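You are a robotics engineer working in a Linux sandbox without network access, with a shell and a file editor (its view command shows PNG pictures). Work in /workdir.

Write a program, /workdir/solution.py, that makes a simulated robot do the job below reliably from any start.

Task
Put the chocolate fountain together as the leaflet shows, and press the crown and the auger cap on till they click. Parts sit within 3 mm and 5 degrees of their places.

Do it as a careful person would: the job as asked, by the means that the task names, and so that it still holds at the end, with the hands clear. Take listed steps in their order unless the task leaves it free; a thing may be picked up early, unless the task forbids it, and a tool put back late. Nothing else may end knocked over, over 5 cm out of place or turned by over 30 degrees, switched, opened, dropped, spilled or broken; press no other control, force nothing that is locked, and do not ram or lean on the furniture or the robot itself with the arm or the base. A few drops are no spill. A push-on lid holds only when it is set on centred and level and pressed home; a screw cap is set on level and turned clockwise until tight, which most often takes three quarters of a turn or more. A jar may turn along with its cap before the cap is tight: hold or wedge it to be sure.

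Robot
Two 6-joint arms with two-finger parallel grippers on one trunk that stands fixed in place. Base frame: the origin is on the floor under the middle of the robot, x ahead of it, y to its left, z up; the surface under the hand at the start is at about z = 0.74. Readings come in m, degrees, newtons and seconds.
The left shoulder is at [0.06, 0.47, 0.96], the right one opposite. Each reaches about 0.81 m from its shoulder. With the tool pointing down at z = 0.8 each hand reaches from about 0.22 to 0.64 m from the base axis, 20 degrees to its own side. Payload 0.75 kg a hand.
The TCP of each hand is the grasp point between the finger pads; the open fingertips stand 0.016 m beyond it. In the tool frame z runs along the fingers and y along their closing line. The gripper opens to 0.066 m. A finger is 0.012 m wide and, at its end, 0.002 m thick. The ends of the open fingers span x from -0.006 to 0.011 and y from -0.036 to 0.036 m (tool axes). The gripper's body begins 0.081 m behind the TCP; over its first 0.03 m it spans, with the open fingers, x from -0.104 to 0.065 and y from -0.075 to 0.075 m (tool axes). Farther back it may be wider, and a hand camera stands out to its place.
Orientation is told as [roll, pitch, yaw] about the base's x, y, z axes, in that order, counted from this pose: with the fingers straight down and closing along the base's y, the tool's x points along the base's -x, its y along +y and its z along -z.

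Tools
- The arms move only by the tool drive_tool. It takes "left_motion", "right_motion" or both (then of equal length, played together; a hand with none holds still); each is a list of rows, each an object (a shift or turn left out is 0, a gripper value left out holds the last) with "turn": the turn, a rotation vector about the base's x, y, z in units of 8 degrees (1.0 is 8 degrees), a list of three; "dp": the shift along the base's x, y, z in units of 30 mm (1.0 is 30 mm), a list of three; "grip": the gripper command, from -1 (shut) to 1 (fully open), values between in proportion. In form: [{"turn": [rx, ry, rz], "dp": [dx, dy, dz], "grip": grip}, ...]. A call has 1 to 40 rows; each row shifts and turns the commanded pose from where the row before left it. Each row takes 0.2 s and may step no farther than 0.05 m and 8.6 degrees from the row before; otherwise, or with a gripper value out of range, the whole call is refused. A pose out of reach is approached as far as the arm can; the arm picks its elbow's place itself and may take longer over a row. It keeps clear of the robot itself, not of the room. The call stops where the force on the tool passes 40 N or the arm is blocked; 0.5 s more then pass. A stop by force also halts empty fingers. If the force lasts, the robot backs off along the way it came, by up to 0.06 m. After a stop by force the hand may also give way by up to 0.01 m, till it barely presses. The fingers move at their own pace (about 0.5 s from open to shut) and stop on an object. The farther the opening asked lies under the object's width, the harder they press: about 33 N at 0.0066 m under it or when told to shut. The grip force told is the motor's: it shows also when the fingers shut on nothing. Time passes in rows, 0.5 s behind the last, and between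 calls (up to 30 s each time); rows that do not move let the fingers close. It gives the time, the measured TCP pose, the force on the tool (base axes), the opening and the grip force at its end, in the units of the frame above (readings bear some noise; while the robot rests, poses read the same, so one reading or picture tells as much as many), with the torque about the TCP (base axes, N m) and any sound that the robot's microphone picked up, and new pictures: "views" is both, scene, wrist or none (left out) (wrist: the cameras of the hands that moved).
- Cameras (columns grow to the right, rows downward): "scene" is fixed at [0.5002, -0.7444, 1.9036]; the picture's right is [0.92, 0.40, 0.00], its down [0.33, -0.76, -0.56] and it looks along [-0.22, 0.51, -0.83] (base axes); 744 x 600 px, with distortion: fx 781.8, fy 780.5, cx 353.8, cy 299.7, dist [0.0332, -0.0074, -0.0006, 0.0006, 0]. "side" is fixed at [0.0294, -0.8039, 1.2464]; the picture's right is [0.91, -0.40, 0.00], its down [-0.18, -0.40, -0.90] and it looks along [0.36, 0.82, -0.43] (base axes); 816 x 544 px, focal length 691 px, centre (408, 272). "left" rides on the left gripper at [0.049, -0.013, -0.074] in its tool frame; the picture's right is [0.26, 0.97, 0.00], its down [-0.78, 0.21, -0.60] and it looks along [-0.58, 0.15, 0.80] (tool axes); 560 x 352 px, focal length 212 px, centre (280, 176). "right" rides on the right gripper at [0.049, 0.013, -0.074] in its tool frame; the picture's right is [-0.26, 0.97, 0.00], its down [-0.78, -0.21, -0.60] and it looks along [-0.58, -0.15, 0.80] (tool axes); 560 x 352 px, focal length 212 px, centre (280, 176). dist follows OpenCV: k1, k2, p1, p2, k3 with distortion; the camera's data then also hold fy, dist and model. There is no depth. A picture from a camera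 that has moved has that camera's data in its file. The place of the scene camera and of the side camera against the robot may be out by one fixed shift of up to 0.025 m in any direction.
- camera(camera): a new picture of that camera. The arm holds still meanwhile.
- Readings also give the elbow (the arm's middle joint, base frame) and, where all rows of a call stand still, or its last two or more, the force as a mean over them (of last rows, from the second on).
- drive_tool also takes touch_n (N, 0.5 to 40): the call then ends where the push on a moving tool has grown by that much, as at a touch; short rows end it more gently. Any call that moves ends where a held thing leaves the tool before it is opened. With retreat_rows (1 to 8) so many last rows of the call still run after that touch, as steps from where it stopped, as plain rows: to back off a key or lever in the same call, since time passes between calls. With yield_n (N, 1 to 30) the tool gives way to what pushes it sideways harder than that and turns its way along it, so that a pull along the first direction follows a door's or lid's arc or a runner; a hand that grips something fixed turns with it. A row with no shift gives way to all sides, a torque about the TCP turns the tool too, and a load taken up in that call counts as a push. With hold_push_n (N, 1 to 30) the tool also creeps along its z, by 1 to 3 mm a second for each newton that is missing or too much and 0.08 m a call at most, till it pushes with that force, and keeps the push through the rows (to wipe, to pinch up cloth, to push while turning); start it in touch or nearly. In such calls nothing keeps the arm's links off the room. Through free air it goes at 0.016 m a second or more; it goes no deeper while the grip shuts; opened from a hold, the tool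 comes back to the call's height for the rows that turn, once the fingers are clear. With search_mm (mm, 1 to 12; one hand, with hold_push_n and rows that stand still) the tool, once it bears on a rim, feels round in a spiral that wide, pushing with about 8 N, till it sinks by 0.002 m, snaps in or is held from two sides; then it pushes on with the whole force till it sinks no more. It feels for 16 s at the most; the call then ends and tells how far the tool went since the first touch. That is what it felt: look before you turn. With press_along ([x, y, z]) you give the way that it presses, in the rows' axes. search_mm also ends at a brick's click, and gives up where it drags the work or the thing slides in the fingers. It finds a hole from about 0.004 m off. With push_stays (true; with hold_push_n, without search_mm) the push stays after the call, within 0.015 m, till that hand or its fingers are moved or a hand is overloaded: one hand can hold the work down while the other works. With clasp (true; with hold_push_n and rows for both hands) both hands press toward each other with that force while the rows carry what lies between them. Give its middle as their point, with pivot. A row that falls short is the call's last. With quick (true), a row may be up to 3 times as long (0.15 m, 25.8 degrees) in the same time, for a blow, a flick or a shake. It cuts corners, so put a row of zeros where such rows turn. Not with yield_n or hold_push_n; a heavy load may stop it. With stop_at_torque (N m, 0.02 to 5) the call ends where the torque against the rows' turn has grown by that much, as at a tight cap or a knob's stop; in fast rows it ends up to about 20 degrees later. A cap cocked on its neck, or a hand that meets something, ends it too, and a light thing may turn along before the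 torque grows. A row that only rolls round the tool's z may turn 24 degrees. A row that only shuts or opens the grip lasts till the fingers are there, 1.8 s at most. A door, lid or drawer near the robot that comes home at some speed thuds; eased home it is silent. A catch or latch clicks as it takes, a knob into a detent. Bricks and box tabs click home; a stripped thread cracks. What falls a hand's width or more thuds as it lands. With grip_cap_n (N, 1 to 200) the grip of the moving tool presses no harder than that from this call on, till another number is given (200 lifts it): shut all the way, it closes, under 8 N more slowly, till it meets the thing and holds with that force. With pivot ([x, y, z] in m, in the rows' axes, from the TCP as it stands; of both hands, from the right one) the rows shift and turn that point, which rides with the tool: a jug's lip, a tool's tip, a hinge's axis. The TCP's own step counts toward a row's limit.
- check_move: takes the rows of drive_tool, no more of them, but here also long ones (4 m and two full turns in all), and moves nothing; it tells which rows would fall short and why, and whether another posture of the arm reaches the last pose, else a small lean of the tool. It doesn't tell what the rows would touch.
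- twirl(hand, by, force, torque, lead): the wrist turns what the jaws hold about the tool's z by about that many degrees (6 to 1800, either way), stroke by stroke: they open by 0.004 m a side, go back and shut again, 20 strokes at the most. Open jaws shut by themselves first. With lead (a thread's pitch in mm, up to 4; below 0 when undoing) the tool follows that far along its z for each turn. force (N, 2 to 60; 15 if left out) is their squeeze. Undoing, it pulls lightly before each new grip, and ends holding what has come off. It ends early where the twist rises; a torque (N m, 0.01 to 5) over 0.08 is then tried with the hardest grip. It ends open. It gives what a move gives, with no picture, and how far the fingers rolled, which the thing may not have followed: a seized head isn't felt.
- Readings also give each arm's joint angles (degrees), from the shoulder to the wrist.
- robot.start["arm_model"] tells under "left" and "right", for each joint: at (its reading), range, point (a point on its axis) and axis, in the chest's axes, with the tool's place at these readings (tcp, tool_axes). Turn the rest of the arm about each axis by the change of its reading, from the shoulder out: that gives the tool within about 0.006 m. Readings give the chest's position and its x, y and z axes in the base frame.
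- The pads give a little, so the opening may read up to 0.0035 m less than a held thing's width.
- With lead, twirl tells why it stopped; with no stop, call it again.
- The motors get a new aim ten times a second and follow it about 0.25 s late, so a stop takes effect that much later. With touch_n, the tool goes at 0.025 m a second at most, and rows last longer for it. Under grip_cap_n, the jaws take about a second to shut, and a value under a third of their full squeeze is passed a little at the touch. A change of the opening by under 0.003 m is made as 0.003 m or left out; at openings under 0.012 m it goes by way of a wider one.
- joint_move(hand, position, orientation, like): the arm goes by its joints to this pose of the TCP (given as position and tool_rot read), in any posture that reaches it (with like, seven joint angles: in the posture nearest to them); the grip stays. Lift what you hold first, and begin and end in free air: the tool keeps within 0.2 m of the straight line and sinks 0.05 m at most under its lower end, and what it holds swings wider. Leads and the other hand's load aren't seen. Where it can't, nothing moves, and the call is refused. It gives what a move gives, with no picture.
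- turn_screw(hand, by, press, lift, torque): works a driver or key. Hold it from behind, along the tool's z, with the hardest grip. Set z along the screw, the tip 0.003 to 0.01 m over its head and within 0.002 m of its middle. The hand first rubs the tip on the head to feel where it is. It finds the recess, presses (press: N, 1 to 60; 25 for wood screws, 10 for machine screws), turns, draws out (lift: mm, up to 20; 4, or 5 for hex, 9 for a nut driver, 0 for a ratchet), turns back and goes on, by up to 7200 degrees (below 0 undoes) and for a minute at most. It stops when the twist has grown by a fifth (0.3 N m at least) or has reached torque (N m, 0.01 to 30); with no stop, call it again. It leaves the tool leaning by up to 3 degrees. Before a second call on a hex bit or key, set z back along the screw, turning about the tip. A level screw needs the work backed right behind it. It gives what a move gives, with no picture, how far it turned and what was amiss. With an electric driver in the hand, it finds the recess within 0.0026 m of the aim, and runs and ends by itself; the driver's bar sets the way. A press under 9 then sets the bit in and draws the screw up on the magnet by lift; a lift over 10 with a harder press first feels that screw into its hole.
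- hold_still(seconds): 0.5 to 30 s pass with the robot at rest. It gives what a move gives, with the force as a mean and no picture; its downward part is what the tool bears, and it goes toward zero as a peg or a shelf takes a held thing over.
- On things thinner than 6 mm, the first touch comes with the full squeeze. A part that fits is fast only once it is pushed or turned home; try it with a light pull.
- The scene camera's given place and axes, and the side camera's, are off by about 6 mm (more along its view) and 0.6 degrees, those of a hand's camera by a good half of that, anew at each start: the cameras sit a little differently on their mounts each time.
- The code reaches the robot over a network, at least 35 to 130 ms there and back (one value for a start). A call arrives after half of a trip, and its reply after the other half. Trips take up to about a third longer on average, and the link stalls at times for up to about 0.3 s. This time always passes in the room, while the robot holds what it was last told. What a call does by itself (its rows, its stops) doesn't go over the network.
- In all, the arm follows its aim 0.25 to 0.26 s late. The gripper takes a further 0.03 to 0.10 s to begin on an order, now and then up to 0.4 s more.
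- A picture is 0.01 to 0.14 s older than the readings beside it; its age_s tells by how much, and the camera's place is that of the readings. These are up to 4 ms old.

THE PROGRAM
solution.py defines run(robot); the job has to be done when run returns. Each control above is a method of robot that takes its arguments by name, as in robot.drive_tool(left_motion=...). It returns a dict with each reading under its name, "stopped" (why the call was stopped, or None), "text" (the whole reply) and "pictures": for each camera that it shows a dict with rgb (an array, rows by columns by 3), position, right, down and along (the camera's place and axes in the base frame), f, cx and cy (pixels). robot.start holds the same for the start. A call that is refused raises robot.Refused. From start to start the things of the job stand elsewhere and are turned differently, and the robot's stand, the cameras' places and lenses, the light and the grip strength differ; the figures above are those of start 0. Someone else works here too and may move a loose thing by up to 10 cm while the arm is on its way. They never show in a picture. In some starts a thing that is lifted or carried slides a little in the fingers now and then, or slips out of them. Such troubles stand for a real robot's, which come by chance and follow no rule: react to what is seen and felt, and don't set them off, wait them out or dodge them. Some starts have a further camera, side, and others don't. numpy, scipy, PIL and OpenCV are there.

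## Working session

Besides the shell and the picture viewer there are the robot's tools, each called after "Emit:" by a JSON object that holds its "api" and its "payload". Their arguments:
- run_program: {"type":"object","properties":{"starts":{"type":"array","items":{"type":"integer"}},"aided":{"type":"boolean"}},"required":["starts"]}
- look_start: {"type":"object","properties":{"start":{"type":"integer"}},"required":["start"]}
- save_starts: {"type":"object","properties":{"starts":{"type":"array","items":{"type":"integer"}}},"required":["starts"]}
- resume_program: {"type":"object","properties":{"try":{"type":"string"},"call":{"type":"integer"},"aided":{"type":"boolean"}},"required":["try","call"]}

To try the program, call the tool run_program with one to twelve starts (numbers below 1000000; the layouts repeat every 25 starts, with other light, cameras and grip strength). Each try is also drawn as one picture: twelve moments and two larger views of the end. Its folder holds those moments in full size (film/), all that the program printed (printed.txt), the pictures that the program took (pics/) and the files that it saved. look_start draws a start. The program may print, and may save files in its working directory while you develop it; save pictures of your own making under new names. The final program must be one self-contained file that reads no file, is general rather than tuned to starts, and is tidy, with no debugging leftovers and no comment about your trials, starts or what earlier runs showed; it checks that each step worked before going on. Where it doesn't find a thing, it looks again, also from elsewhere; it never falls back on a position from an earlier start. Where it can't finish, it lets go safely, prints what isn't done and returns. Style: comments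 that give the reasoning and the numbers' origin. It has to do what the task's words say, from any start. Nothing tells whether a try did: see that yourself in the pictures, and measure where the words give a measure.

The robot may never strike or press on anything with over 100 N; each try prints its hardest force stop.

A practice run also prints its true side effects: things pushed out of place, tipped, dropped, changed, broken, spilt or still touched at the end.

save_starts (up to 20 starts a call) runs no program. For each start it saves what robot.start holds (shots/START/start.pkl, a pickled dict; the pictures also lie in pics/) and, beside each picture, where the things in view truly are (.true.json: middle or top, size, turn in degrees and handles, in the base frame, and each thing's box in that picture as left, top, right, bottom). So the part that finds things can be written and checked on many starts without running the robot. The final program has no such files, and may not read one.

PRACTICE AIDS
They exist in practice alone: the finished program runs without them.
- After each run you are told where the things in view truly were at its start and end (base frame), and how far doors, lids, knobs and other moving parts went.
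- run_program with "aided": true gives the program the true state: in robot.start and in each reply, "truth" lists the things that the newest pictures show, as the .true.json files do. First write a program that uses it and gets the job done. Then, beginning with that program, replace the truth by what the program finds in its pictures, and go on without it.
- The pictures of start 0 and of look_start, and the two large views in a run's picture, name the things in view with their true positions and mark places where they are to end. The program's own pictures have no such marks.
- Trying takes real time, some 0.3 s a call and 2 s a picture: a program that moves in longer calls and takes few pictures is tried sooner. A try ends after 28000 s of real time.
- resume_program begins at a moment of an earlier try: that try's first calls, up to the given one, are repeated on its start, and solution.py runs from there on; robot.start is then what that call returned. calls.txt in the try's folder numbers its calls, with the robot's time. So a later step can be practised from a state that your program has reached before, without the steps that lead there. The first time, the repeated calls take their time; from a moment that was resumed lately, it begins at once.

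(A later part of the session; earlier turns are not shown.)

```bash
cd /workdir && cat src/b_fit.py
```

```text
# ---------------------------------------------------------------------------
# Fitting shapes to pictures
# ---------------------------------------------------------------------------

class Frame:
    """A pose relative to a parent frame (or the world) that a fit may move.

    `spread` says how far: six standard deviations (shift, then turn, in the
    parent's axes) or their covariance.  Without it the frame stays as it is.
    """

    def __init__(self, R=None, t=(0, 0, 0), parent=None, spread=None, shape=None):
        self.R = np.eye(3) if R is None else np.array(R, float)
        self.t = np.array(t, float)
        self.parent, self.shape = parent, shape
        self.expect(spread)

    def expect(self, spread):
        """Take the present pose as the expected one."""
        self.R0, self.t0, self.cov = self.R.copy(), self.t.copy(), None
        if spread is not None:
            spread = np.asarray(spread, float)
            self.cov = np.diag(spread ** 2) if spread.ndim == 1 else spread

    def offset(self):
        return np.r_[self.t - self.t0, rotvec(self.R @ self.R0.T)]

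    def world(self):
        if self.parent is None:
            return self.R, self.t
        R, t = self.parent.world()
        return R @ self.R, R @ self.t + t

    def chain(self):
        return [self] + (self.parent.chain() if self.parent else [])


class Turned:
    """A solid of revolution about z.

    The profile lists (radius, height) in mm, up the outside and down the
    inside.  A third entry of 0 marks a corner that shows no line of its own.
    """

    def __init__(self, profile):
        self.rz = np.array([p[:2] for p in profile], float) * MM
        self.sharp = np.array([len(p) < 3 for p in profile])
        self.side = np.diff(self.rz, axis=0)
        self.normal = unit(np.c_[self.side[:, 1], -self.side[:, 0]])
        self.radius, self.height = self.rz.max(axis=0)
        self.middle, self.bound = self.height / 2 * UP, np.hypot(self.radius, self.height / 2)

    def edges(self, eye, step):
        """Points and tangents of the rims and outlines that face the eye, and their place on the profile."""
        rho, bearing = np.hypot(eye[0], eye[1]), np.arctan2(eye[1], eye[0])
        r, z = self.rz.T
        last = len(self.side) - 1
        count = np.where(r > 0, np.clip(2 * np.pi * r / step, 12, 140), 0).astype(int)
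        corner = np.repeat(np.arange(len(r)), count)
        phi = np.concatenate([np.arange(n) * 2 * np.pi / max(n, 1) for n in count])
        to_eye = np.c_[rho * np.cos(phi) - r[corner], eye[2] - z[corner]]
        before = (self.normal[np.clip(corner - 1, 0, last)] * to_eye).sum(1) > 0
        after = (self.normal[np.clip(corner, 0, last)] * to_eye).sum(1) > 0
        keep = (before != after) | (self.sharp[corner] & before)
        rims = keep.sum()
        where, phi = [corner[keep].astype(float)], [phi[keep]]
        for i, (n_r, n_z) in enumerate(self.normal):
            if n_r > 0.05:
                grazing = (r[i] - n_z / n_r * (eye[2] - z[i])) / max(rho, 1e-6)
                if abs(grazing) < 1:
                    n = int(np.clip(np.linalg.norm(self.side[i]) / step, 1, 40))
                    where.append(np.tile(i + (np.arange(n) + 0.5) / n, 2))
                    phi.append(np.repeat([np.arccos(grazing), -np.arccos(grazing)], n))
        where, phi = np.concatenate(where), np.concatenate(phi) + bearing
        index = np.arange(len(r))
        c, s, radius = np.cos(phi), np.sin(phi), np.interp(where, index, r)
        points = np.c_[radius * c, radius * s, np.interp(where, index, z)]
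        side = self.side[np.minimum(where.astype(int), last)]
        tangents = unit(np.c_[side[:, 0] * c, side[:, 0] * s, side[:, 1]])
        tangents[:rims] = np.c_[-s, c, 0 * c][:rims]
        return points, tangents, where

    def hides(self, eye, points, margin=1.5 * MM):
        """Whether the way from the eye to each point meets the surface."""
        ray = points - eye
        end = (1 - margin / np.linalg.norm(ray, axis=1))[:, None]
        n_r, n_z = self.normal.T
        k0 = (self.normal * self.rz[:-1]).sum(1) - n_z * eye[2]
        k1 = -n_z * ray[:, 2:]
        flat_a, flat_b = (ray[:, :2] ** 2).sum(1)[:, None], (ray[:, :2] @ eye[:2])[:, None]
        flat_c = eye[:2] @ eye[:2]
        a = n_r ** 2 * flat_a - k1 ** 2
        b = n_r ** 2 * flat_b - k0 * k1
        disc = b * b - a * (n_r ** 2 * flat_c - k0 ** 2)
        disc = np.where(abs(n_r) < 1e-9, 0, disc)
        root = np.sqrt(np.maximum(disc, 0))
        a = np.where(abs(a) < 1e-18, 1e-18, a)
        hit = np.zeros(len(points), bool)
        for s in ((-b - root) / a, (-b + root) / a):
            d_r = np.sqrt(np.maximum(flat_c + s * (2 * flat_b + s * flat_a), 0)) - self.rz[:-1, 0]
            d_z = eye[2] + s * ray[:, 2:] - self.rz[:-1, 1]
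            along = (d_r * self.side[:, 0] + d_z * self.side[:, 1]) / (self.side ** 2).sum(1)
            on_cone = abs(d_r * n_r + d_z * n_z) < 1e-5
            hit |= ((disc >= 0) & (s > 0) & (s < end) & (along >= 0) & (along <= 1) & on_cone).any(1)
        return hit


class Screw(Turned):
    """A turned core with a thin right-handed flight round it: its radius, first and last height, pitch (mm)."""

    THICKNESS = 1.6 * MM

    def __init__(self, profile, radius, low, high, pitch):
        super().__init__(profile)
        self.radius, self.low, self.high, self.pitch = np.multiply([radius, low, high, pitch], MM)

    def edges(self, eye, step):
        points, tangents, where = super().edges(eye, step)
        turns = (self.high - self.low) / self.pitch
        share = np.linspace(0, turns, int(turns * np.clip(2 * np.pi * self.radius / step, 10, 40)))
        c, s, z = np.cos(2 * np.pi * share), np.sin(2 * np.pi * share), self.low + self.pitch * share
        # Of the rim's two edges the one that stands out against what lies behind is taken.
        rim = np.c_[self.radius * c, self.radius * s, z]
        outward = np.sign(((eye - rim)[:, :2] * rim[:, :2]).sum(1))
        rim[:, 2] -= outward * np.sign(eye[2] - z) * self.THICKNESS / 2
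        along = unit(np.c_[-s, c, 0 * z + self.pitch / (2 * np.pi * self.radius)])
        return np.vstack([points, rim]), np.vstack([tangents, along]), np.r_[where, -1 - share]

    def hides(self, eye, points, margin=1.5 * MM):
        ray = points - eye
        a, b = (ray[:, :2] ** 2).sum(1) + 1e-12, ray[:, :2] @ eye[:2]
        root = np.sqrt(np.maximum(b * b - a * (eye[:2] @ eye[:2] - self.radius ** 2), 0))
        end = 1 - 2 * margin / np.linalg.norm(ray, axis=1)
        enter, leave = np.clip((-b - root) / a, 0, end), np.clip((-b + root) / a, 0, end)
        way = eye + np.linspace(enter, leave, 5)[..., None] * ray
        turn = np.unwrap(np.arctan2(way[..., 1], way[..., 0]), axis=0) / (2 * np.pi)
        layer = np.floor((way[..., 2] - self.low) / self.pitch - turn)
        within = (way[1:, :, 2] + way[:-1, :, 2] > 2 * self.low) & (way[1:, :, 2] + way[:-1, :, 2] < 2 * self.high)
        return super().hides(eye, points, margin) | ((layer[1:] != layer[:-1]) & within).any(0)


class Block:
    """A convex solid that hides what lies behind it, with some straight edges to fit."""

    def __init__(self, corners, lines=()):
        self.corners = np.array(corners, float) * MM
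        self.planes = ConvexHull(self.corners).equations
        self.middle = self.corners.mean(0)
        self.bound = np.linalg.norm(self.corners - self.middle, axis=1).max()
        self.lines = np.array(lines, float).reshape(-1, 2, 3) * MM

    def edges(self, eye, step):
        points, tangents, where = [np.zeros((0, 3))], [np.zeros((0, 3))], [np.zeros(0)]
        for i, (a, b) in enumerate(self.lines):
            share = np.linspace(0.12, 0.88, int(np.clip(np.linalg.norm(b - a) / step, 8, 30)))
            points.append(a + share[:, None] * (b - a))
            tangents.append(np.tile(unit(b - a), (len(share), 1)))
            where.append(i + share)
        return np.vstack(points), np.vstack(tangents), np.concatenate(where)

    def hides(self, eye, points, margin=0.5 * MM):
        """Whether the way from the eye to each point passes within the margin of the solid."""
        outside = self.planes[:, :3] @ eye + self.planes[:, 3] - margin
        rate = (points - eye) @ self.planes[:, :3].T
        cross = -outside / np.where(abs(rate) < 1e-12, 1e-12, rate)
        enter = np.where(rate < 0, cross, 0).max(1)
        leave = np.where(rate >= 0, cross, 1).min(1)
        return np.maximum(enter, 0) < np.minimum(leave, 1)


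class View:
    """A picture and the frame of its camera (x right, y down, z along the view)."""

    def __init__(self, picture, frame=None):
        self.rgb = np.asarray(picture["rgb"], np.float32) / 255
        self.focal = np.array([picture["f"], picture.get("fy", picture["f"])], float)
        self.centre = np.array([picture["cx"], picture["cy"]], float) - 0.5   # pixel centres are whole numbers
        self.dist = picture.get("dist")
        axes = np.array([picture[k] for k in ("right", "down", "along")], float).T
        self.frame = frame or Frame(Rotation.from_matrix(axes).as_matrix(), picture["position"])
        self.size = np.array(self.rgb.shape[1::-1])
        self.fingers, self.cache = [], {}

    def project(self, points):
        """Pixels of world points; what is behind the camera lands far outside."""
        R, t = self.frame.world()
        local = (points - t) @ R
        xy = local[..., :2] / np.maximum(local[..., 2:], 1e-3)
        if self.dist is not None:
            square = np.minimum((xy ** 2).sum(-1, keepdims=True), 1)
            xy = xy * (1 + square * (self.dist[0] + square * self.dist[1]))
        return np.where(local[..., 2:] > 0.01, xy * self.focal + self.centre, -1e4)

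    def inside(self, pixels, border=2):
        return ((pixels >= border) & (pixels <= self.size - 1 - border)).all(-1)

    def sample(self, pixels, image=None):
        """Colours (or the values of another image of this size) at an array of pixels."""
        image = self.rgb if image is None else image
        flat = np.asarray(pixels, np.float32).reshape(-1, 2)
        grid = np.resize(flat, (len(flat) // 1024 + 1, 1024, 2))
        values = cv2.remap(image, grid, None, cv2.INTER_LINEAR, borderMode=cv2.BORDER_REPLICATE)
        return values.reshape((-1,) + image.shape[2:])[:len(flat)].reshape(pixels.shape[:-1] + image.shape[2:])

    def gradients(self, blur):
        """Products of the colour gradients (xx, xy, yy), relative to the brightness."""
        if blur not in self.cache:
            smooth = cv2.GaussianBlur(self.rgb, (0, 0), blur)
            level = 0.25 + smooth.mean(2, keepdims=True)
            x, y = (cv2.Sobel(smooth, -1, i, 1 - i, scale=1 / 8) / level for i in (1, 0))
            self.cache[blur] = np.dstack([(x * x).mean(2), (x * y).mean(2), (y * y).mean(2)])
        return self.cache[blur]

    def clear(self, points, bodies=()):
        """Which of these points neither the bodies nor the camera's own fingers hide."""
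        eye = self.frame.world()[1]
        rays, seen = unit(points - eye), np.ones(len(points), bool)
        for body in self.fingers + list(bodies):
            R, t = body.world()
            middle = t + R @ body.shape.middle - eye
            near = seen & (middle @ middle - (rays @ middle) ** 2 < (body.shape.bound + MM) ** 2)
            if near.any():
                seen[near] = ~body.shape.hides(R.T @ (eye - t), (points[near] - t) @ R)
        return seen

    def outline(self, body, others, spacing=3.0):
        """The edge points of a body that this view shows: world points, pixels, pixel normals, places."""
        R, t = body.world()
        eye = self.frame.world()[1]
        step = spacing * np.linalg.norm(eye - t) / self.focal[0]
        points, tangents, where = body.shape.edges(R.T @ (eye - t), step)
        points, tangents = points @ R.T + t, tangents @ R.T
        keep = self.inside(self.project(points), 3)
        others = [other for other in others if other is not body or isinstance(body.shape, Turned)]
        keep[keep] = self.clear(points[keep], others)
        points, pixels = points[keep], self.project(points[keep])
        along = unit(self.project(points + 1e-5 * tangents[keep]) - pixels + 1e-12)
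        return points, pixels, np.c_[along[:, 1], -along[:, 0]], where[keep]

    def contrast(self, pixels, normals, reach):
        """How fast the colour changes across each edge, every half pixel from -reach to reach."""
        offsets = np.arange(-2 * reach - 5, 2 * reach + 6) / 2
        lines = pixels[:, None] + offsets[:, None] * normals[:, None]
        sideways = 1.2 * np.c_[-normals[:, 1], normals[:, 0]][:, None]
        colour = sum(self.sample(lines + k * sideways) for k in (-1, 0, 1)) / 3
        slope = (3 * (colour[:, 4:-2] - colour[:, 2:-4]) + 2.5 * (colour[:, 5:-1] - colour[:, 1:-5])
                 + (colour[:, 6:] - colour[:, :-6])) / 11
        # Relative to the brightness, so that edges in the shade count as much as those in the light.
        level = 0.25 + colour.mean(axis=(1, 2))[:, None]
        return offsets[3:-3], np.sqrt((slope ** 2).mean(2)) / level

    def nearest_edges(self, pixels, normals, reach):
        """For each point the offset of the likeliest picture edge, and how clear it is (0 to 1)."""
        offsets, contrast = self.contrast(pixels, normals, int(np.ceil(reach)))
        before, middle, after = contrast[:, :-2], contrast[:, 1:-1], contrast[:, 2:]
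        peak = (middle >= before) & (middle > after)
        merit = peak * np.sqrt(middle) * np.exp(-(offsets[1:-1] / reach) ** 2)
        best = np.arange(len(pixels)), merit.argmax(1)
        a, b, c = before[best], middle[best], after[best]
        offset = offsets[1:-1][best[1]] + 0.25 * (a - c) / np.minimum(a - 2 * b + c, -1e-9) * peak[best]
        # Grain and wood figure stay under 0.012; from 0.04 on an edge is beyond doubt.
        return offset, peak[best] * np.clip((b - 0.012) / 0.028, 0, 1)


def best_shift(views, body, others, shifts, blur=1.2):
    """The one of these world shifts that lays the body's edges best on the views' edges, and how well."""
    total, count = np.zeros(len(shifts)), 0
    for view in views:
        points, _, normals, _ = view.outline(body, [body] + list(others), spacing=4.0)
        if len(points):
            pixels = view.project(points + shifts[:, None])
            xx, xy, yy = np.moveaxis(view.sample(pixels, view.gradients(blur)), -1, 0)
            n_x, n_y = normals.T
            across = np.sqrt(np.maximum(xx * n_x ** 2 + 2 * xy * n_x * n_y + yy * n_y ** 2, 0))
            along = np.sqrt(np.maximum(xx + yy - across ** 2, 0))
            clear = np.maximum(across - 1.5 * along, 0)   # an edge that runs another way doesn't count
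            total += (view.inside(pixels) * clear / (clear + 0.04 / blur)).sum(1)
            count += len(points)
    best = total.argmax()
    return shifts[best], total[best] / max(count, 1)


def lattice(*axes):
    """All combinations of steps along some axes, each given as (direction, half width, step)."""
    shifts = np.zeros((1, 3))
    for direction, half, step in axes:
        n = int(round(half / step))
        shifts = (shifts[:, None] + np.outer(np.arange(-n, n + 1) * step, direction)).reshape(-1, 3)
    return shifts


class Fit:
    """Moves the free frames until the bodies' edges lie on the edges in the views.

    `reaches` are the search widths in pixels, from coarse to fine; `blocks`
    are further bodies that only hide things.  `tied` names frames that err
    together, with their joint covariance.
    """

    PIXEL_NOISE = 1.0   # neighbouring points share their errors, so more than one point's own scatter
    DEPTH_DOUBT = 0.03  # a body's size in a picture tells its distance no better than this share

    def __init__(self, views, bodies, blocks=(), reaches=(6, 4, 3, 2, 1.5, 1.5), tied=((), np.eye(0))):
        self.views, self.bodies, self.blocks = views, list(bodies), list(blocks)
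        self.free, spreads = list(tied[0]), [tied[1]]
        for frame in [f for end in self.bodies + [v.frame for v in views] for f in end.chain()]:
            if frame.cov is not None and frame not in self.free:
                self.free.append(frame)
                spreads.append(frame.cov)
        self.prior = np.linalg.inv(block_diag(*spreads))
        self.farther = {}   # by view and body: the share by which the body looks farther off than it is
        for reach in reaches:
            self.match(reach)
            self.solve(reach)

    def match(self, reach):
        self.matches = []
        for view in self.views:
            for body in self.bodies:
                points, pixels, normals, where = view.outline(body, self.bodies + self.blocks)
                if len(points):
                    R, t = body.world()
                    ray = t + R @ body.shape.middle - view.frame.world()[1]
                    pixels = view.project(points + self.farther.setdefault((view, body), 0.0) * ray)
                    offset, clear = view.nearest_edges(pixels, normals, reach)
                    self.matches.append(dict(view=view, body=body, points=points, pixels=pixels, normals=normals,
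                                             where=where, ray=ray, offset=offset, clear=clear))

    def jacobian(self, match):
        """Pixels that each edge point moves along its normal per unit of each free pose value, and of depth."""
        view, points = match["view"], match["points"]
        R, t = view.frame.world()
        local, n = (points - t) @ R, match["normals"] * view.focal
        slope = np.c_[n, -(n * local[:, :2]).sum(1) / local[:, 2]] / local[:, 2:] @ R.T
        match["slope"] = slope
        J = np.zeros((len(points), 6 * len(self.free)))
        for i, frame in enumerate(self.free):
            sign = (frame in match["body"].chain()) - (frame in view.frame.chain())
            if sign:
                axes = frame.parent.world()[0] if frame.parent else np.eye(3)
                J[:, 6 * i:6 * i + 6] = sign * np.c_[slope @ axes, np.cross(points - frame.world()[1], slope) @ axes]
        return J, slope @ match["ray"]

    def solve(self, reach):
        """One Gauss-Newton step in which far-off points count for less and less."""
        n, pairs = 6 * len(self.free), [(m["view"], m["body"]) for m in self.matches]
        prior = block_diag(self.prior, np.eye(len(pairs)) / self.DEPTH_DOUBT ** 2)
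        pull = -prior @ np.concatenate([f.offset() for f in self.free] + [[self.farther[p] for p in pairs]])
        offset = np.concatenate([[]] + [m["offset"] for m in self.matches])
        clear = np.concatenate([[]] + [m["clear"] for m in self.matches])
        ends = np.cumsum([0] + [len(m["offset"]) for m in self.matches])
        J, step = np.zeros((len(offset), len(pull))), np.zeros(len(pull))
        for i, m in enumerate(self.matches):
            J[ends[i]:ends[i + 1], :n], J[ends[i]:ends[i + 1], n + i] = self.jacobian(m)
        for width in (0.7, 0.45, 0.3, 0.3):
            weight = clear / (1 + ((offset - J @ step) / (width * reach)) ** 2) ** 2 / self.PIXEL_NOISE ** 2
            normal = prior + J.T @ (weight[:, None] * J)
            step = np.linalg.solve(normal, pull + J.T @ (weight * offset))
        self.cov, rest = np.linalg.inv(normal)[:n, :n], offset - J @ step
        for i, m in enumerate(self.matches):
            m["rest"] = rest[ends[i]:ends[i + 1]]
            self.farther[pairs[i]] += step[n + i]
        for i, frame in enumerate(self.free):
            frame.t = frame.t + step[6 * i:6 * i + 3]
            frame.R = rot(step[6 * i + 3:6 * i + 6]) @ frame.R

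    def spread(self, frame):
        i = 6 * self.free.index(frame)
        return self.cov[i:i + 6, i:i + 6]

    def support(self, bodies=None):
        """How many edge points found their edge, and their share of those in view."""
        chosen = [m for m in self.matches if m["body"] in (bodies or self.bodies)]
        found = sum((m["clear"] * np.exp(-(m["rest"] / 0.8) ** 2)).sum() for m in chosen)
        return found, found / max(1, sum(len(m["rest"]) for m in chosen))
```

Emit:
{"api": "run_program", "payload": {"starts": [1,4,5,6,7,9,10,11,12,13,14,15], "aided": true}}

```text
start 1: the program ran to its end; ended at 697 s after 444 calls; force stops 0; side effects: none; picture: runs/024_start1/film.png
truly, at the start (base frame, m): fountain base middle [0.459, -0.06, 0.791], turned -92.0 degrees; auger bearing middle [0.338, -0.167, 0.744], turned 102.0 degrees; fountain auger middle [0.5, 0.133, 0.829], turned -60.0 degrees; fountain tower middle [0.38, 0.084, 0.824], turned 166.0 degrees; large tier middle [0.495, -0.235, 0.755], turned -90.0 degrees; tier spacer middle [0.426, 0.183, 0.746], turned 27.0 degrees; medium tier middle [0.367, -0.309, 0.755], turned 68.0 degrees; tier spacer middle [0.338, -0.433, 0.746], turned -22.0 degrees; small tier middle [0.346, 0.279, 0.755], turned -115.0 degrees; fountain crown middle [0.506, -0.394, 0.751], turned -172.0 degrees; auger cap middle [0.329, 0.118, 0.75], turned -90.0 degrees; leaflet middle [0.669, -0.285, 0.873], turned -90.0 degrees
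truly, at the end (base frame, m): fountain base middle [0.459, -0.06, 0.791], turned -92.0 degrees; auger bearing middle [0.46, -0.06, 0.822], turned 101.0 degrees; fountain auger middle [0.459, -0.06, 0.915], turned -77.0 degrees; fountain tower middle [0.459, -0.059, 0.89], turned 150.0 degrees; large tier middle [0.46, -0.059, 0.861], turned -73.0 degrees; tier spacer middle [0.459, -0.059, 0.882], turned -18.0 degrees; medium tier middle [0.459, -0.06, 0.903], turned 86.0 degrees; tier spacer middle [0.459, -0.059, 0.924], turned -14.0 degrees; small tier middle [0.46, -0.06, 0.945], turned -135.0 degrees; fountain crown middle [0.459, -0.059, 0.975], turned -136.0 degrees; auger cap middle [0.459, -0.06, 1.002], turned -115.0 degrees; carousel post middle [0.564, -0.551, 0.819], turned -90.0 degrees; carousel spindle middle [0.564, -0.62, 0.832], turned -90.0 degrees

start 4: the program ran to its end; ended at 685 s after 441 calls; force stops 0; side effects: none; picture: runs/024_start4/film.png
truly, at the start (base frame, m): fountain base middle [0.444, 0.043, 0.791], turned -88.0 degrees; auger bearing middle [0.544, 0.274, 0.744], turned -146.0 degrees; fountain auger middle [0.47, 0.159, 0.829], turned -74.0 degrees; fountain tower middle [0.462, 0.356, 0.824], turned 4.0 degrees; large tier middle [0.453, -0.115, 0.755], turned -88.0 degrees; tier spacer middle [0.345, 0.222, 0.746], turned 69.0 degrees; medium tier middle [0.386, -0.254, 0.755], turned -56.0 degrees; tier spacer middle [0.543, -0.345, 0.746], turned -120.0 degrees; small tier middle [0.458, 0.266, 0.755], turned 105.0 degrees; fountain crown middle [0.515, -0.238, 0.751], turned 89.0 degrees; auger cap middle [0.319, -0.142, 0.75], turned -177.0 degrees; leaflet middle [0.696, -0.171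, 0.873], turned -87.0 degrees; leaflet middle [0.676, 0.265, 0.873], turned 90.0 degrees; carousel post middle [0.564, -0.451, 0.819], turned -90.0 degrees
truly, at the end (base frame, m): fountain base middle [0.444, 0.043, 0.791], turned -88.0 degrees; fountain auger middle [0.445, 0.043, 0.915], turned -100.0 degrees; fountain tower middle [0.445, 0.043, 0.89], turned -32.0 degrees; large tier middle [0.445, 0.043, 0.861], turned -80.0 degrees; tier spacer middle [0.446, 0.043, 0.882], turned 61.0 degrees; medium tier middle [0.444, 0.043, 0.903], turned -35.0 degrees; tier spacer middle [0.444, 0.043, 0.924], turned -53.0 degrees; small tier middle [0.444, 0.042, 0.945], turned 84.0 degrees; fountain crown middle [0.445, 0.043, 0.975], turned 87.0 degrees; auger cap middle [0.445, 0.043, 1.002], turned -176.0 degrees; carousel post middle [0.564, -0.451, 0.819], turned -90.0 degrees; carousel spindle middle [0.564, -0.52, 0.832], turned -90.0 degrees; carousel post middle [0.564, -0.589, 0.819], turned -90.0 degrees; carousel candle middle [0.616, -0.451, 0.778], turned -90.0 degrees

start 5: the program ran to its end; ended at 714 s after 427 calls; force stops 0; side effects: none; picture: runs/024_start5/film.png
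truly, at the start (base frame, m): fountain base middle [0.379, -0.145, 0.791], turned -91.0 degrees; auger bearing middle [0.413, 0.025, 0.744], turned -139.0 degrees; fountain auger middle [0.323, -0.026, 0.829], turned -96.0 degrees; fountain tower middle [0.425, 0.179, 0.824], turned -175.0 degrees; large tier middle [0.386, -0.339, 0.755], turned -96.0 degrees; tier spacer middle [0.312, 0.239, 0.746], turned -29.0 degrees; medium tier middle [0.28, -0.516, 0.755], turned -7.0 degrees; tier spacer middle [0.242, -0.406, 0.746], turned -168.0 degrees; small tier middle [0.307, 0.127, 0.755], turned 154.0 degrees; fountain crown middle [0.433, -0.497, 0.751], turned -8.0 degrees; auger cap middle [0.234, -0.018, 0.75], turned 173.0 degrees; leaflet middle [0.576, 0.065, 0.873], turned 90.0 degrees; leaflet middle [0.588, -0.376, 0.873], turned -89.0 degrees; carousel post middle [0.464, -0.651, 0.819], turned -90.0 degrees
truly, at the end (base frame, m): fountain base middle [0.379, -0.145, 0.791], turned -91.0 degrees; fountain auger middle [0.379, -0.145, 0.915], turned -95.0 degrees; fountain tower middle [0.379, -0.145, 0.89], turned 161.0 degrees; large tier middle [0.379, -0.144, 0.861], turned -69.0 degrees; tier spacer middle [0.38, -0.144, 0.882], turned 1.0 degrees; medium tier middle [0.38, -0.145, 0.903], turned -41.0 degrees; tier spacer middle [0.379, -0.145, 0.924], turned 50.0 degrees; small tier middle [0.379, -0.144, 0.945], turned 132.0 degrees; fountain crown middle [0.379, -0.145, 0.975], turned 43.0 degrees; auger cap middle [0.235, -0.022, 0.75], turned 171.0 degrees; leaflet middle [0.588, -0.376, 0.873], turned -89.0 degrees; carousel post middle [0.464, -0.651, 0.819], turned -90.0 degrees; carousel spindle middle [0.464, -0.72, 0.832],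 turned -90.0 degrees; carousel candle middle [0.516, -0.651, 0.778], turned -90.0 degrees
Step 10: the left hand has no free way.
Step 10: the left hand has no free way.
Step 10: the left hand has no free way.
Step 10: the left hand has no free way.
Step 10: the left hand has no free way.
Step 10: the left hand has no free way.
Not done: cap.

start 6: the program ran to its end; ended at 645 s after 429 calls; force stops 0; side effects: none; picture: runs/024_start6/film.png
truly, at the start (base frame, m): fountain base middle [0.383, -0.043, 0.791], turned -90.0 degrees; auger bearing middle [0.22, -0.059, 0.744], turned -132.0 degrees; fountain auger middle [0.404, 0.125, 0.829], turned -128.0 degrees; fountain tower middle [0.414, 0.268, 0.824], turned 62.0 degrees; large tier middle [0.427, -0.198, 0.755], turned -88.0 degrees; tier spacer middle [0.342, 0.145, 0.746], turned -100.0 degrees; medium tier middle [0.286, -0.241, 0.755], turned -73.0 degrees; tier spacer middle [0.306, -0.464, 0.746], turned 64.0 degrees; small tier middle [0.327, 0.3, 0.755], turned -6.0 degrees; fountain crown middle [0.441, -0.433, 0.751], turned -131.0 degrees; auger cap middle [0.275, -0.071, 0.75], turned 9.0 degrees; leaflet middle [0.576, 0.165, 0.873], turned 90.0 degrees; leaflet middle [0.613, -0.289, 0.873], turned -90.0 degrees
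truly, at the end (base frame, m): fountain base middle [0.383, -0.043, 0.791], turned -90.0 degrees; auger bearing middle [0.383, -0.043, 0.822], turned 118.0 degrees; fountain auger middle [0.383, -0.043, 0.915], turned -157.0 degrees; fountain tower middle [0.383, -0.043, 0.89], turned 37.0 degrees; large tier middle [0.384, -0.043, 0.861], turned -74.0 degrees; medium tier middle [0.383, -0.044, 0.903], turned -114.0 degrees; tier spacer middle [0.383, -0.043, 0.924], turned 118.0 degrees; small tier middle [0.384, -0.043, 0.945], turned -28.0 degrees; fountain crown middle [0.383, -0.043, 0.975], turned -86.0 degrees; auger cap middle [0.383, -0.043, 1.002], turned -3.0 degrees; carousel post middle [0.464, -0.551, 0.819], turned -90.0 degrees; carousel spindle middle [0.464, -0.62, 0.832], turned -90.0 degrees; carousel candle middle [0.516, -0.551, 0.778], turned -90.0 degrees; carousel candle middle [0.516, -0.597, 0.778], turned -90.0 degrees; carousel post middle [0.464, -0.689, 0.819], turned -90.0 degrees; leaflet middle [0.613, -0.289, 0.873], turned -90.0 degrees

start 7: the program ran to its end; ended at 694 s after 458 calls; force stops 0; side effects: none; picture: runs/024_start7/film.png
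truly, at the start (base frame, m): fountain base middle [0.43, 0.03, 0.791], turned -88.0 degrees; auger bearing middle [0.337, 0.331, 0.744], turned -35.0 degrees; fountain auger middle [0.413, 0.214, 0.829], turned -95.0 degrees; fountain tower middle [0.407, 0.306, 0.824], turned 100.0 degrees; large tier middle [0.462, -0.137, 0.755], turned -94.0 degrees; tier spacer middle [0.312, 0.167, 0.746], turned 88.0 degrees; medium tier middle [0.359, -0.273, 0.755], turned 154.0 degrees; tier spacer middle [0.282, -0.101, 0.746], turned -163.0 degrees; small tier middle [0.453, 0.422, 0.755], turned 122.0 degrees; fountain crown middle [0.376, -0.379, 0.751], turned 78.0 degrees; auger cap middle [0.273, 0.107, 0.75], turned 106.0 degrees; leaflet middle [0.626, 0.265, 0.873], turned 90.0 degrees; leaflet middle [0.657, -0.196, 0.873], turned -91.0 degrees
truly, at the end (base frame, m): fountain base middle [0.43, 0.03, 0.791], turned -88.0 degrees; auger bearing middle [0.43, 0.03, 0.822], turned -59.0 degrees; fountain auger middle [0.43, 0.03, 0.915], turned -141.0 degrees; fountain tower middle [0.431, 0.03, 0.89], turned 77.0 degrees; large tier middle [0.431, 0.03, 0.861], turned -80.0 degrees; tier spacer middle [0.431, 0.03, 0.882], turned 89.0 degrees; medium tier middle [0.431, 0.031, 0.903], turned 172.0 degrees; tier spacer middle [0.43, 0.03, 0.924], turned 161.0 degrees; small tier middle [0.43, 0.03, 0.945], turned 78.0 degrees; fountain crown middle [0.431, 0.03, 0.975], turned 119.0 degrees; auger cap middle [0.43, 0.03, 1.002], turned 146.0 degrees; carousel post middle [0.514, -0.451, 0.819], turned -90.0 degrees; carousel spindle middle [0.514, -0.52, 0.832], turned -90.0 degrees; carousel post middle [0.514, -0.589, 0.819], turned -90.0 degrees;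 carousel candle middle [0.566, -0.451, 0.778], turned -90.0 degrees; carousel candle middle [0.566, -0.497, 0.778], turned -90.0 degrees

start 9: the program ran to its end; ended at 270 s after 167 calls; force stops 0; side effects: none; picture: runs/024_start9/film.png
truly, at the start (base frame, m): fountain base middle [0.385, -0.1, 0.791], turned -90.0 degrees; auger bearing middle [0.252, 0.028, 0.744], turned -106.0 degrees; fountain auger middle [0.344, 0.073, 0.829], turned -112.0 degrees; fountain tower middle [0.29, 0.208, 0.824], turned -98.0 degrees; large tier middle [0.394, -0.28, 0.755], turned -98.0 degrees; tier spacer middle [0.367, 0.155, 0.746], turned 85.0 degrees; medium tier middle [0.317, -0.451, 0.755], turned 177.0 degrees; tier spacer middle [0.251, -0.287, 0.746], turned -132.0 degrees; small tier middle [0.324, 0.301, 0.755], turned -19.0 degrees; fountain crown middle [0.419, -0.389, 0.751], turned 176.0 degrees; auger cap middle [0.259, -0.119, 0.75], turned 25.0 degrees; leaflet middle [0.59, -0.33, 0.873], turned -89.0 degrees; leaflet middle [0.576, 0.115, 0.873], turned 90.0 degrees; carousel post middle [0.464, -0.601, 0.819], turned -90.0 degrees; carousel candle middle [0.516, -0.601, 0.778], turned -90.0 degrees; carousel spindle middle [0.464, -0.67, 0.832], turned -90.0 degrees
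truly, at the end (base frame, m): fountain base middle [0.382, -0.097, 0.791], turned -94.0 degrees; auger bearing middle [0.381, -0.097, 0.822], turned -162.0 degrees; fountain auger middle [0.382, -0.097, 0.915], turned -168.0 degrees; fountain tower middle [0.244, 0.252, 0.761], turned -141.0 degrees; large tier middle [0.394, -0.28, 0.755], turned -98.0 degrees; tier spacer middle [0.367, 0.155, 0.746], turned 85.0 degrees; medium tier middle [0.317, -0.451, 0.755], turned 177.0 degrees; tier spacer middle [0.251, -0.287, 0.746], turned -132.0 degrees; small tier middle [0.324, 0.301, 0.755], turned -19.0 degrees; fountain crown middle [0.419, -0.389, 0.751], turned 176.0 degrees; auger cap middle [0.259, -0.119, 0.75], turned 25.0 degrees; carousel post middle [0.464, -0.601, 0.819], turned -90.0 degrees; carousel spindle middle [0.464, -0.67, 0.832], turned -90.0 degrees; leaflet middle [0.59, -0.33, 0.873], turned -89.0 degrees; carousel candle middle [0.516, -0.601, 0.778], turned -90.0 degrees; carousel candle middle [0.516, -0.647, 0.778], turned -90.0 degrees
Step 3: the left arm didn't get to where it was sent.
Step 3: the left hand has no free way.
Step 3: the left hand has no free way.
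Step 3: the left hand has no free way.
Step 3: the left hand has no free way.
Step 3: the left hand has no free way.
Not done: tower, large tier, spacer, medium tier, spacer, small tier, crown, cap.

start 10: the program ran to its end; ended at 664 s after 433 calls; force stops 0; side effects: none; picture: runs/024_start10/film.png
truly, at the start (base frame, m): fountain base middle [0.426, 0.053, 0.791], turned -95.0 degrees; auger bearing middle [0.296, -0.032, 0.744], turned 51.0 degrees; fountain auger middle [0.425, 0.21, 0.829], turned -123.0 degrees; fountain tower middle [0.459, 0.402, 0.824], turned 123.0 degrees; large tier middle [0.413, -0.152, 0.755], turned -114.0 degrees; tier spacer middle [0.285, 0.419, 0.746], turned -18.0 degrees; medium tier middle [0.326, -0.317, 0.755], turned 3.0 degrees; tier spacer middle [0.46, -0.294, 0.746], turned -27.0 degrees; small tier middle [0.344, 0.332, 0.755], turned -18.0 degrees; fountain crown middle [0.428, -0.37, 0.751], turned -7.0 degrees; auger cap middle [0.287, -0.086, 0.75], turned 78.0 degrees; leaflet middle [0.634, -0.16, 0.873], turned -90.0 degrees; leaflet middle [0.626, 0.265, 0.873], turned 90.0 degrees; carousel post middle [0.514, -0.451, 0.819], turned -90.0 degrees
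truly, at the end (base frame, m): fountain base middle [0.426, 0.053, 0.791], turned -95.0 degrees; auger bearing middle [0.427, 0.053, 0.822], turned 58.0 degrees; fountain auger middle [0.426, 0.053, 0.915], turned -136.0 degrees; fountain tower middle [0.426, 0.053, 0.89], turned 84.0 degrees; large tier middle [0.427, 0.053, 0.861], turned -101.0 degrees; tier spacer middle [0.427, 0.053, 0.924], turned -54.0 degrees; medium tier middle [0.426, 0.053, 0.903], turned 28.0 degrees; tier spacer middle [0.427, 0.052, 0.882], turned -25.0 degrees; small tier middle [0.427, 0.052, 0.945], turned -45.0 degrees; fountain crown middle [0.426, 0.053, 0.975], turned 33.0 degrees; auger cap middle [0.426, 0.053, 1.002], turned 108.0 degrees; carousel post middle [0.514, -0.451, 0.819], turned -90.0 degrees; carousel spindle middle [0.514, -0.52, 0.832], turned -90.0 degrees; carousel post middle [0.514, -0.589, 0.819], turned -90.0 degrees; carousel candle middle [0.566, -0.451, 0.778], turned -90.0 degrees; carousel candle middle [0.566, -0.497, 0.778], turned -90.0 degrees

start 11: the program ran to its end; ended at 710 s after 492 calls; force stops 1, the hardest at 40 N; side effects: none; picture: runs/024_start11/film.png
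truly, at the start (base frame, m): fountain base middle [0.485, 0.05, 0.791], turned -90.0 degrees; auger bearing middle [0.327, 0.2, 0.744], turned 16.0 degrees; fountain auger middle [0.495, 0.202, 0.829], turned -116.0 degrees; fountain tower middle [0.44, 0.274, 0.824], turned -114.0 degrees; large tier middle [0.497, -0.174, 0.755], turned -87.0 degrees; tier spacer middle [0.328, -0.014, 0.746], turned 12.0 degrees; medium tier middle [0.389, -0.363, 0.755], turned -117.0 degrees; tier spacer middle [0.394, -0.123, 0.746], turned 145.0 degrees; small tier middle [0.374, 0.364, 0.755], turned 101.0 degrees; fountain crown middle [0.516, -0.349, 0.751], turned -118.0 degrees; auger cap middle [0.365, 0.124, 0.75], turned -159.0 degrees
truly, at the end (base frame, m): fountain base middle [0.485, 0.05, 0.791], turned -90.0 degrees; auger bearing middle [0.485, 0.05, 0.822], turned 23.0 degrees; fountain auger middle [0.485, 0.049, 0.915], turned 170.0 degrees; fountain tower middle [0.485, 0.049, 0.89], turned -131.0 degrees; large tier middle [0.485, 0.05, 0.861], turned -62.0 degrees; tier spacer middle [0.486, 0.05, 0.924], turned 27.0 degrees; medium tier middle [0.485, 0.049, 0.903], turned -88.0 degrees; tier spacer middle [0.485, 0.05, 0.882], turned 150.0 degrees; small tier middle [0.485, 0.049, 0.945], turned 73.0 degrees; fountain crown middle [0.485, 0.049, 0.975], turned -83.0 degrees; auger cap middle [0.485, 0.049, 1.002], turned -163.0 degrees; carousel post middle [0.564, -0.451, 0.819], turned -90.0 degrees; carousel spindle middle [0.564, -0.52, 0.832], turned -90.0 degrees; carousel candle middle [0.616, -0.451, 0.778], turned -90.0 degrees
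Step 8: the left arm was stopped (stopped in row 1 (left hand): the force on the tool passed its limit at 40 N (the readings are from after the stop); the commanded pose is now the measured one).

start 12: the program ran to its end; ended at 641 s after 412 calls; force stops 0; side effects: none; picture: runs/024_start12/film.png
truly, at the start (base frame, m): fountain base middle [0.421, -0.008, 0.791], turned -98.0 degrees; auger bearing middle [0.339, -0.218, 0.744], turned 157.0 degrees; fountain auger middle [0.465, 0.18, 0.829], turned -60.0 degrees; fountain tower middle [0.439, 0.37, 0.824], turned 10.0 degrees; large tier middle [0.452, -0.207, 0.755], turned -81.0 degrees; tier spacer middle [0.359, 0.145, 0.746], turned 50.0 degrees; medium tier middle [0.322, -0.314, 0.755], turned -101.0 degrees; tier spacer middle [0.284, -0.147, 0.746], turned 86.0 degrees; small tier middle [0.446, 0.269, 0.755], turned -78.0 degrees; fountain crown middle [0.479, -0.355, 0.751], turned -122.0 degrees; auger cap middle [0.264, 0.053, 0.75], turned -14.0 degrees; leaflet middle [0.642, -0.228, 0.873], turned -92.0 degrees; leaflet middle [0.626, 0.215, 0.873], turned 90.0 degrees
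truly, at the end (base frame, m): fountain base middle [0.421, -0.008, 0.791], turned -98.0 degrees; auger bearing middle [0.421, -0.007, 0.822], turned 121.0 degrees; fountain auger middle [0.421, -0.008, 0.915], turned -91.0 degrees; fountain tower middle [0.421, -0.008, 0.89], turned -29.0 degrees; large tier middle [0.42, -0.008, 0.861], turned -61.0 degrees; tier spacer middle [0.422, -0.008, 0.882], turned 45.0 degrees; medium tier middle [0.421, -0.007, 0.903], turned -80.0 degrees; tier spacer middle [0.421, -0.008, 0.924], turned 52.0 degrees; small tier middle [0.422, -0.008, 0.945], turned -102.0 degrees; fountain crown middle [0.421, -0.008, 0.975], turned -55.0 degrees; auger cap middle [0.421, -0.008, 1.002], turned 19.0 degrees; carousel post middle [0.514, -0.501, 0.819], turned -90.0 degrees; carousel spindle middle [0.514, -0.57, 0.832], turned -90.0 degrees; carousel post middle [0.514, -0.639, 0.819], turned -90.0 degrees; carousel candle middle [0.566, -0.501, 0.778], turned -90.0 degrees; carousel candle middle [0.566, -0.547, 0.778], turned -90.0 degrees

start 13: the program ran to its end; ended at 775 s after 471 calls; force stops 0; side effects: none; picture: runs/024_start13/film.png
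truly, at the start (base frame, m): fountain base middle [0.383, -0.016, 0.791], turned -89.0 degrees; auger bearing middle [0.23, 0.118, 0.744], turned -135.0 degrees; fountain auger middle [0.399, 0.118, 0.829], turned -88.0 degrees; fountain tower middle [0.405, 0.2, 0.824], turned 122.0 degrees; large tier middle [0.429, -0.189, 0.755], turned -92.0 degrees; tier spacer middle [0.231, 0.004, 0.746], turned -165.0 degrees; medium tier middle [0.273, -0.182, 0.755], turned -170.0 degrees; tier spacer middle [0.228, -0.377, 0.746], turned 101.0 degrees; small tier middle [0.398, 0.328, 0.755], turned 43.0 degrees; fountain crown middle [0.372, -0.359, 0.751], turned 147.0 degrees; auger cap middle [0.249, -0.101, 0.75], turned -62.0 degrees; leaflet middle [0.576, 0.215, 0.873], turned 90.0 degrees; leaflet middle [0.603, -0.244, 0.873], turned -88.0 degrees; carousel post middle [0.464, -0.501, 0.819], turned -90.0 degrees; carousel candle middle [0.516, -0.501, 0.778], turned -90.0 degrees; carousel spindle middle [0.464, -0.57, 0.832], turned -90.0 degrees
truly, at the end (base frame, m): fountain base middle [0.383, -0.016, 0.791], turned -89.0 degrees; auger bearing middle [0.383, -0.016, 0.822], turned -51.0 degrees; fountain auger middle [0.383, -0.016, 0.915], turned -91.0 degrees; fountain tower middle [0.383, -0.016, 0.89], turned 103.0 degrees; large tier middle [0.383, -0.017, 0.861], turned -76.0 degrees; tier spacer middle [0.383, -0.016, 0.924], turned 29.0 degrees; medium tier middle [0.382, -0.016, 0.903], turned 147.0 degrees; tier spacer middle [0.383, -0.017, 0.882], turned -54.0 degrees; small tier middle [0.383, -0.016, 0.945], turned 10.0 degrees; fountain crown middle [0.383, -0.016, 0.975], turned -173.0 degrees; auger cap middle [0.383, -0.016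, 1.002], turned -114.0 degrees; carousel post middle [0.464, -0.501, 0.819], turned -90.0 degrees; carousel spindle middle [0.464, -0.57, 0.832], turned -90.0 degrees; carousel candle middle [0.516, -0.501, 0.778], turned -90.0 degrees; carousel post middle [0.464, -0.639, 0.819], turned -90.0 degrees; carousel candle middle [0.516, -0.547, 0.778], turned -90.0 degrees
Step 4: the large tier is gone from the hand.
Step 4: the left arm was stopped (stopped in row 1 (right hand): the held thing left the tool; the commanded pose is now the measured one).

start 14: the program ran to its end; ended at 707 s after 472 calls; force stops 0; side effects: none; picture: runs/024_start14/film.png
truly, at the start (base frame, m): fountain base middle [0.396, 0.048, 0.791], turned -89.0 degrees; auger bearing middle [0.344, 0.282, 0.744], turned 11.0 degrees; fountain auger middle [0.478, 0.224, 0.829], turned -105.0 degrees; fountain tower middle [0.291, 0.403, 0.824], turned -63.0 degrees; large tier middle [0.445, -0.125, 0.755], turned -91.0 degrees; tier spacer middle [0.363, 0.177, 0.746], turned -152.0 degrees; medium tier middle [0.309, -0.241, 0.755], turned -101.0 degrees; tier spacer middle [0.322, -0.114, 0.746], turned 136.0 degrees; small tier middle [0.446, 0.355, 0.755], turned 36.0 degrees; fountain crown middle [0.466, -0.312, 0.751], turned -178.0 degrees; auger cap middle [0.396, -0.24, 0.75], turned -73.0 degrees; leaflet middle [0.618, -0.202, 0.873], turned -89.0 degrees; leaflet middle [0.626, 0.265, 0.873], turned 90.0 degrees; carousel post middle [0.514, -0.451, 0.819], turned -90.0 degrees
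truly, at the end (base frame, m): fountain base middle [0.396, 0.048, 0.791], turned -89.0 degrees; auger bearing middle [0.397, 0.048, 0.822], turned -51.0 degrees; fountain auger middle [0.396, 0.048, 0.915], turned -158.0 degrees; fountain tower middle [0.397, 0.048, 0.89], turned -128.0 degrees; large tier middle [0.396, 0.047, 0.861], turned -77.0 degrees; tier spacer middle [0.397, 0.047, 0.882], turned -159.0 degrees; medium tier middle [0.397, 0.048, 0.903], turned -87.0 degrees; tier spacer middle [0.397, 0.048, 0.924], turned 139.0 degrees; small tier middle [0.397, 0.047, 0.945], turned 2.0 degrees; fountain crown middle [0.397, 0.048, 0.975], turned -114.0 degrees; auger cap middle [0.396, 0.048, 1.002], turned -49.0 degrees; carousel post middle [0.514, -0.451, 0.819], turned -90.0 degrees; carousel spindle middle [0.514, -0.52, 0.832], turned -90.0 degrees; carousel post middle [0.514, -0.589, 0.819], turned -90.0 degrees; carousel candle middle [0.566, -0.451, 0.778], turned -90.0 degrees; carousel candle middle [0.566, -0.497, 0.778], turned -90.0 degrees
Step 6: the right arm was stopped (stopped in row 4 (right hand): the held thing left the tool; the commanded pose is now the measured one).

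start 15: the program ran to its end; ended at 711 s after 496 calls; force stops 0; side effects: none; picture: runs/024_start15/film.png
truly, at the start (base frame, m): fountain base middle [0.432, -0.121, 0.791], turned -89.0 degrees; auger bearing middle [0.294, -0.211, 0.744], turned -34.0 degrees; fountain auger middle [0.453, 0.007, 0.829], turned -92.0 degrees; fountain tower middle [0.482, 0.108, 0.824], turned -175.0 degrees; large tier middle [0.444, -0.306, 0.755], turned -89.0 degrees; tier spacer middle [0.323, 0.009, 0.746], turned -33.0 degrees; medium tier middle [0.304, -0.382, 0.755], turned -74.0 degrees; tier spacer middle [0.379, -0.478, 0.746], turned 1.0 degrees; small tier middle [0.318, 0.205, 0.755], turned -163.0 degrees; fountain crown middle [0.455, -0.446, 0.751], turned -6.0 degrees; auger cap middle [0.31, -0.122, 0.75], turned 25.0 degrees; leaflet middle [0.641, -0.327, 0.873], turned -91.0 degrees; carousel post middle [0.514, -0.601, 0.819], turned -90.0 degrees; leaflet middle [0.626, 0.115, 0.873], turned 90.0 degrees; carousel candle middle [0.566, -0.601, 0.778], turned -90.0 degrees; carousel spindle middle [0.514, -0.67, 0.832], turned -90.0 degrees
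truly, at the end (base frame, m): fountain base middle [0.432, -0.121, 0.791], turned -89.0 degrees; fountain auger middle [0.432, -0.121, 0.915], turned -99.0 degrees; fountain tower middle [0.433, -0.121, 0.89], turned 176.0 degrees; large tier middle [0.433, -0.121, 0.861], turned -67.0 degrees; tier spacer middle [0.432, -0.12, 0.924], turned -36.0 degrees; medium tier middle [0.433, -0.12, 0.903], turned -60.0 degrees; tier spacer middle [0.432, -0.12, 0.882], turned 46.0 degrees; small tier middle [0.434, -0.12, 0.945], turned 171.0 degrees; fountain crown middle [0.433, -0.121, 0.975], turned 34.0 degrees; auger cap middle [0.432, -0.121, 1.002], turned 16.0 degrees; carousel post middle [0.514, -0.601, 0.819], turned -90.0 degrees; carousel spindle middle [0.514, -0.67, 0.832], turned -90.0 degrees; leaflet middle [0.641, -0.327, 0.873], turned -91.0 degrees
```

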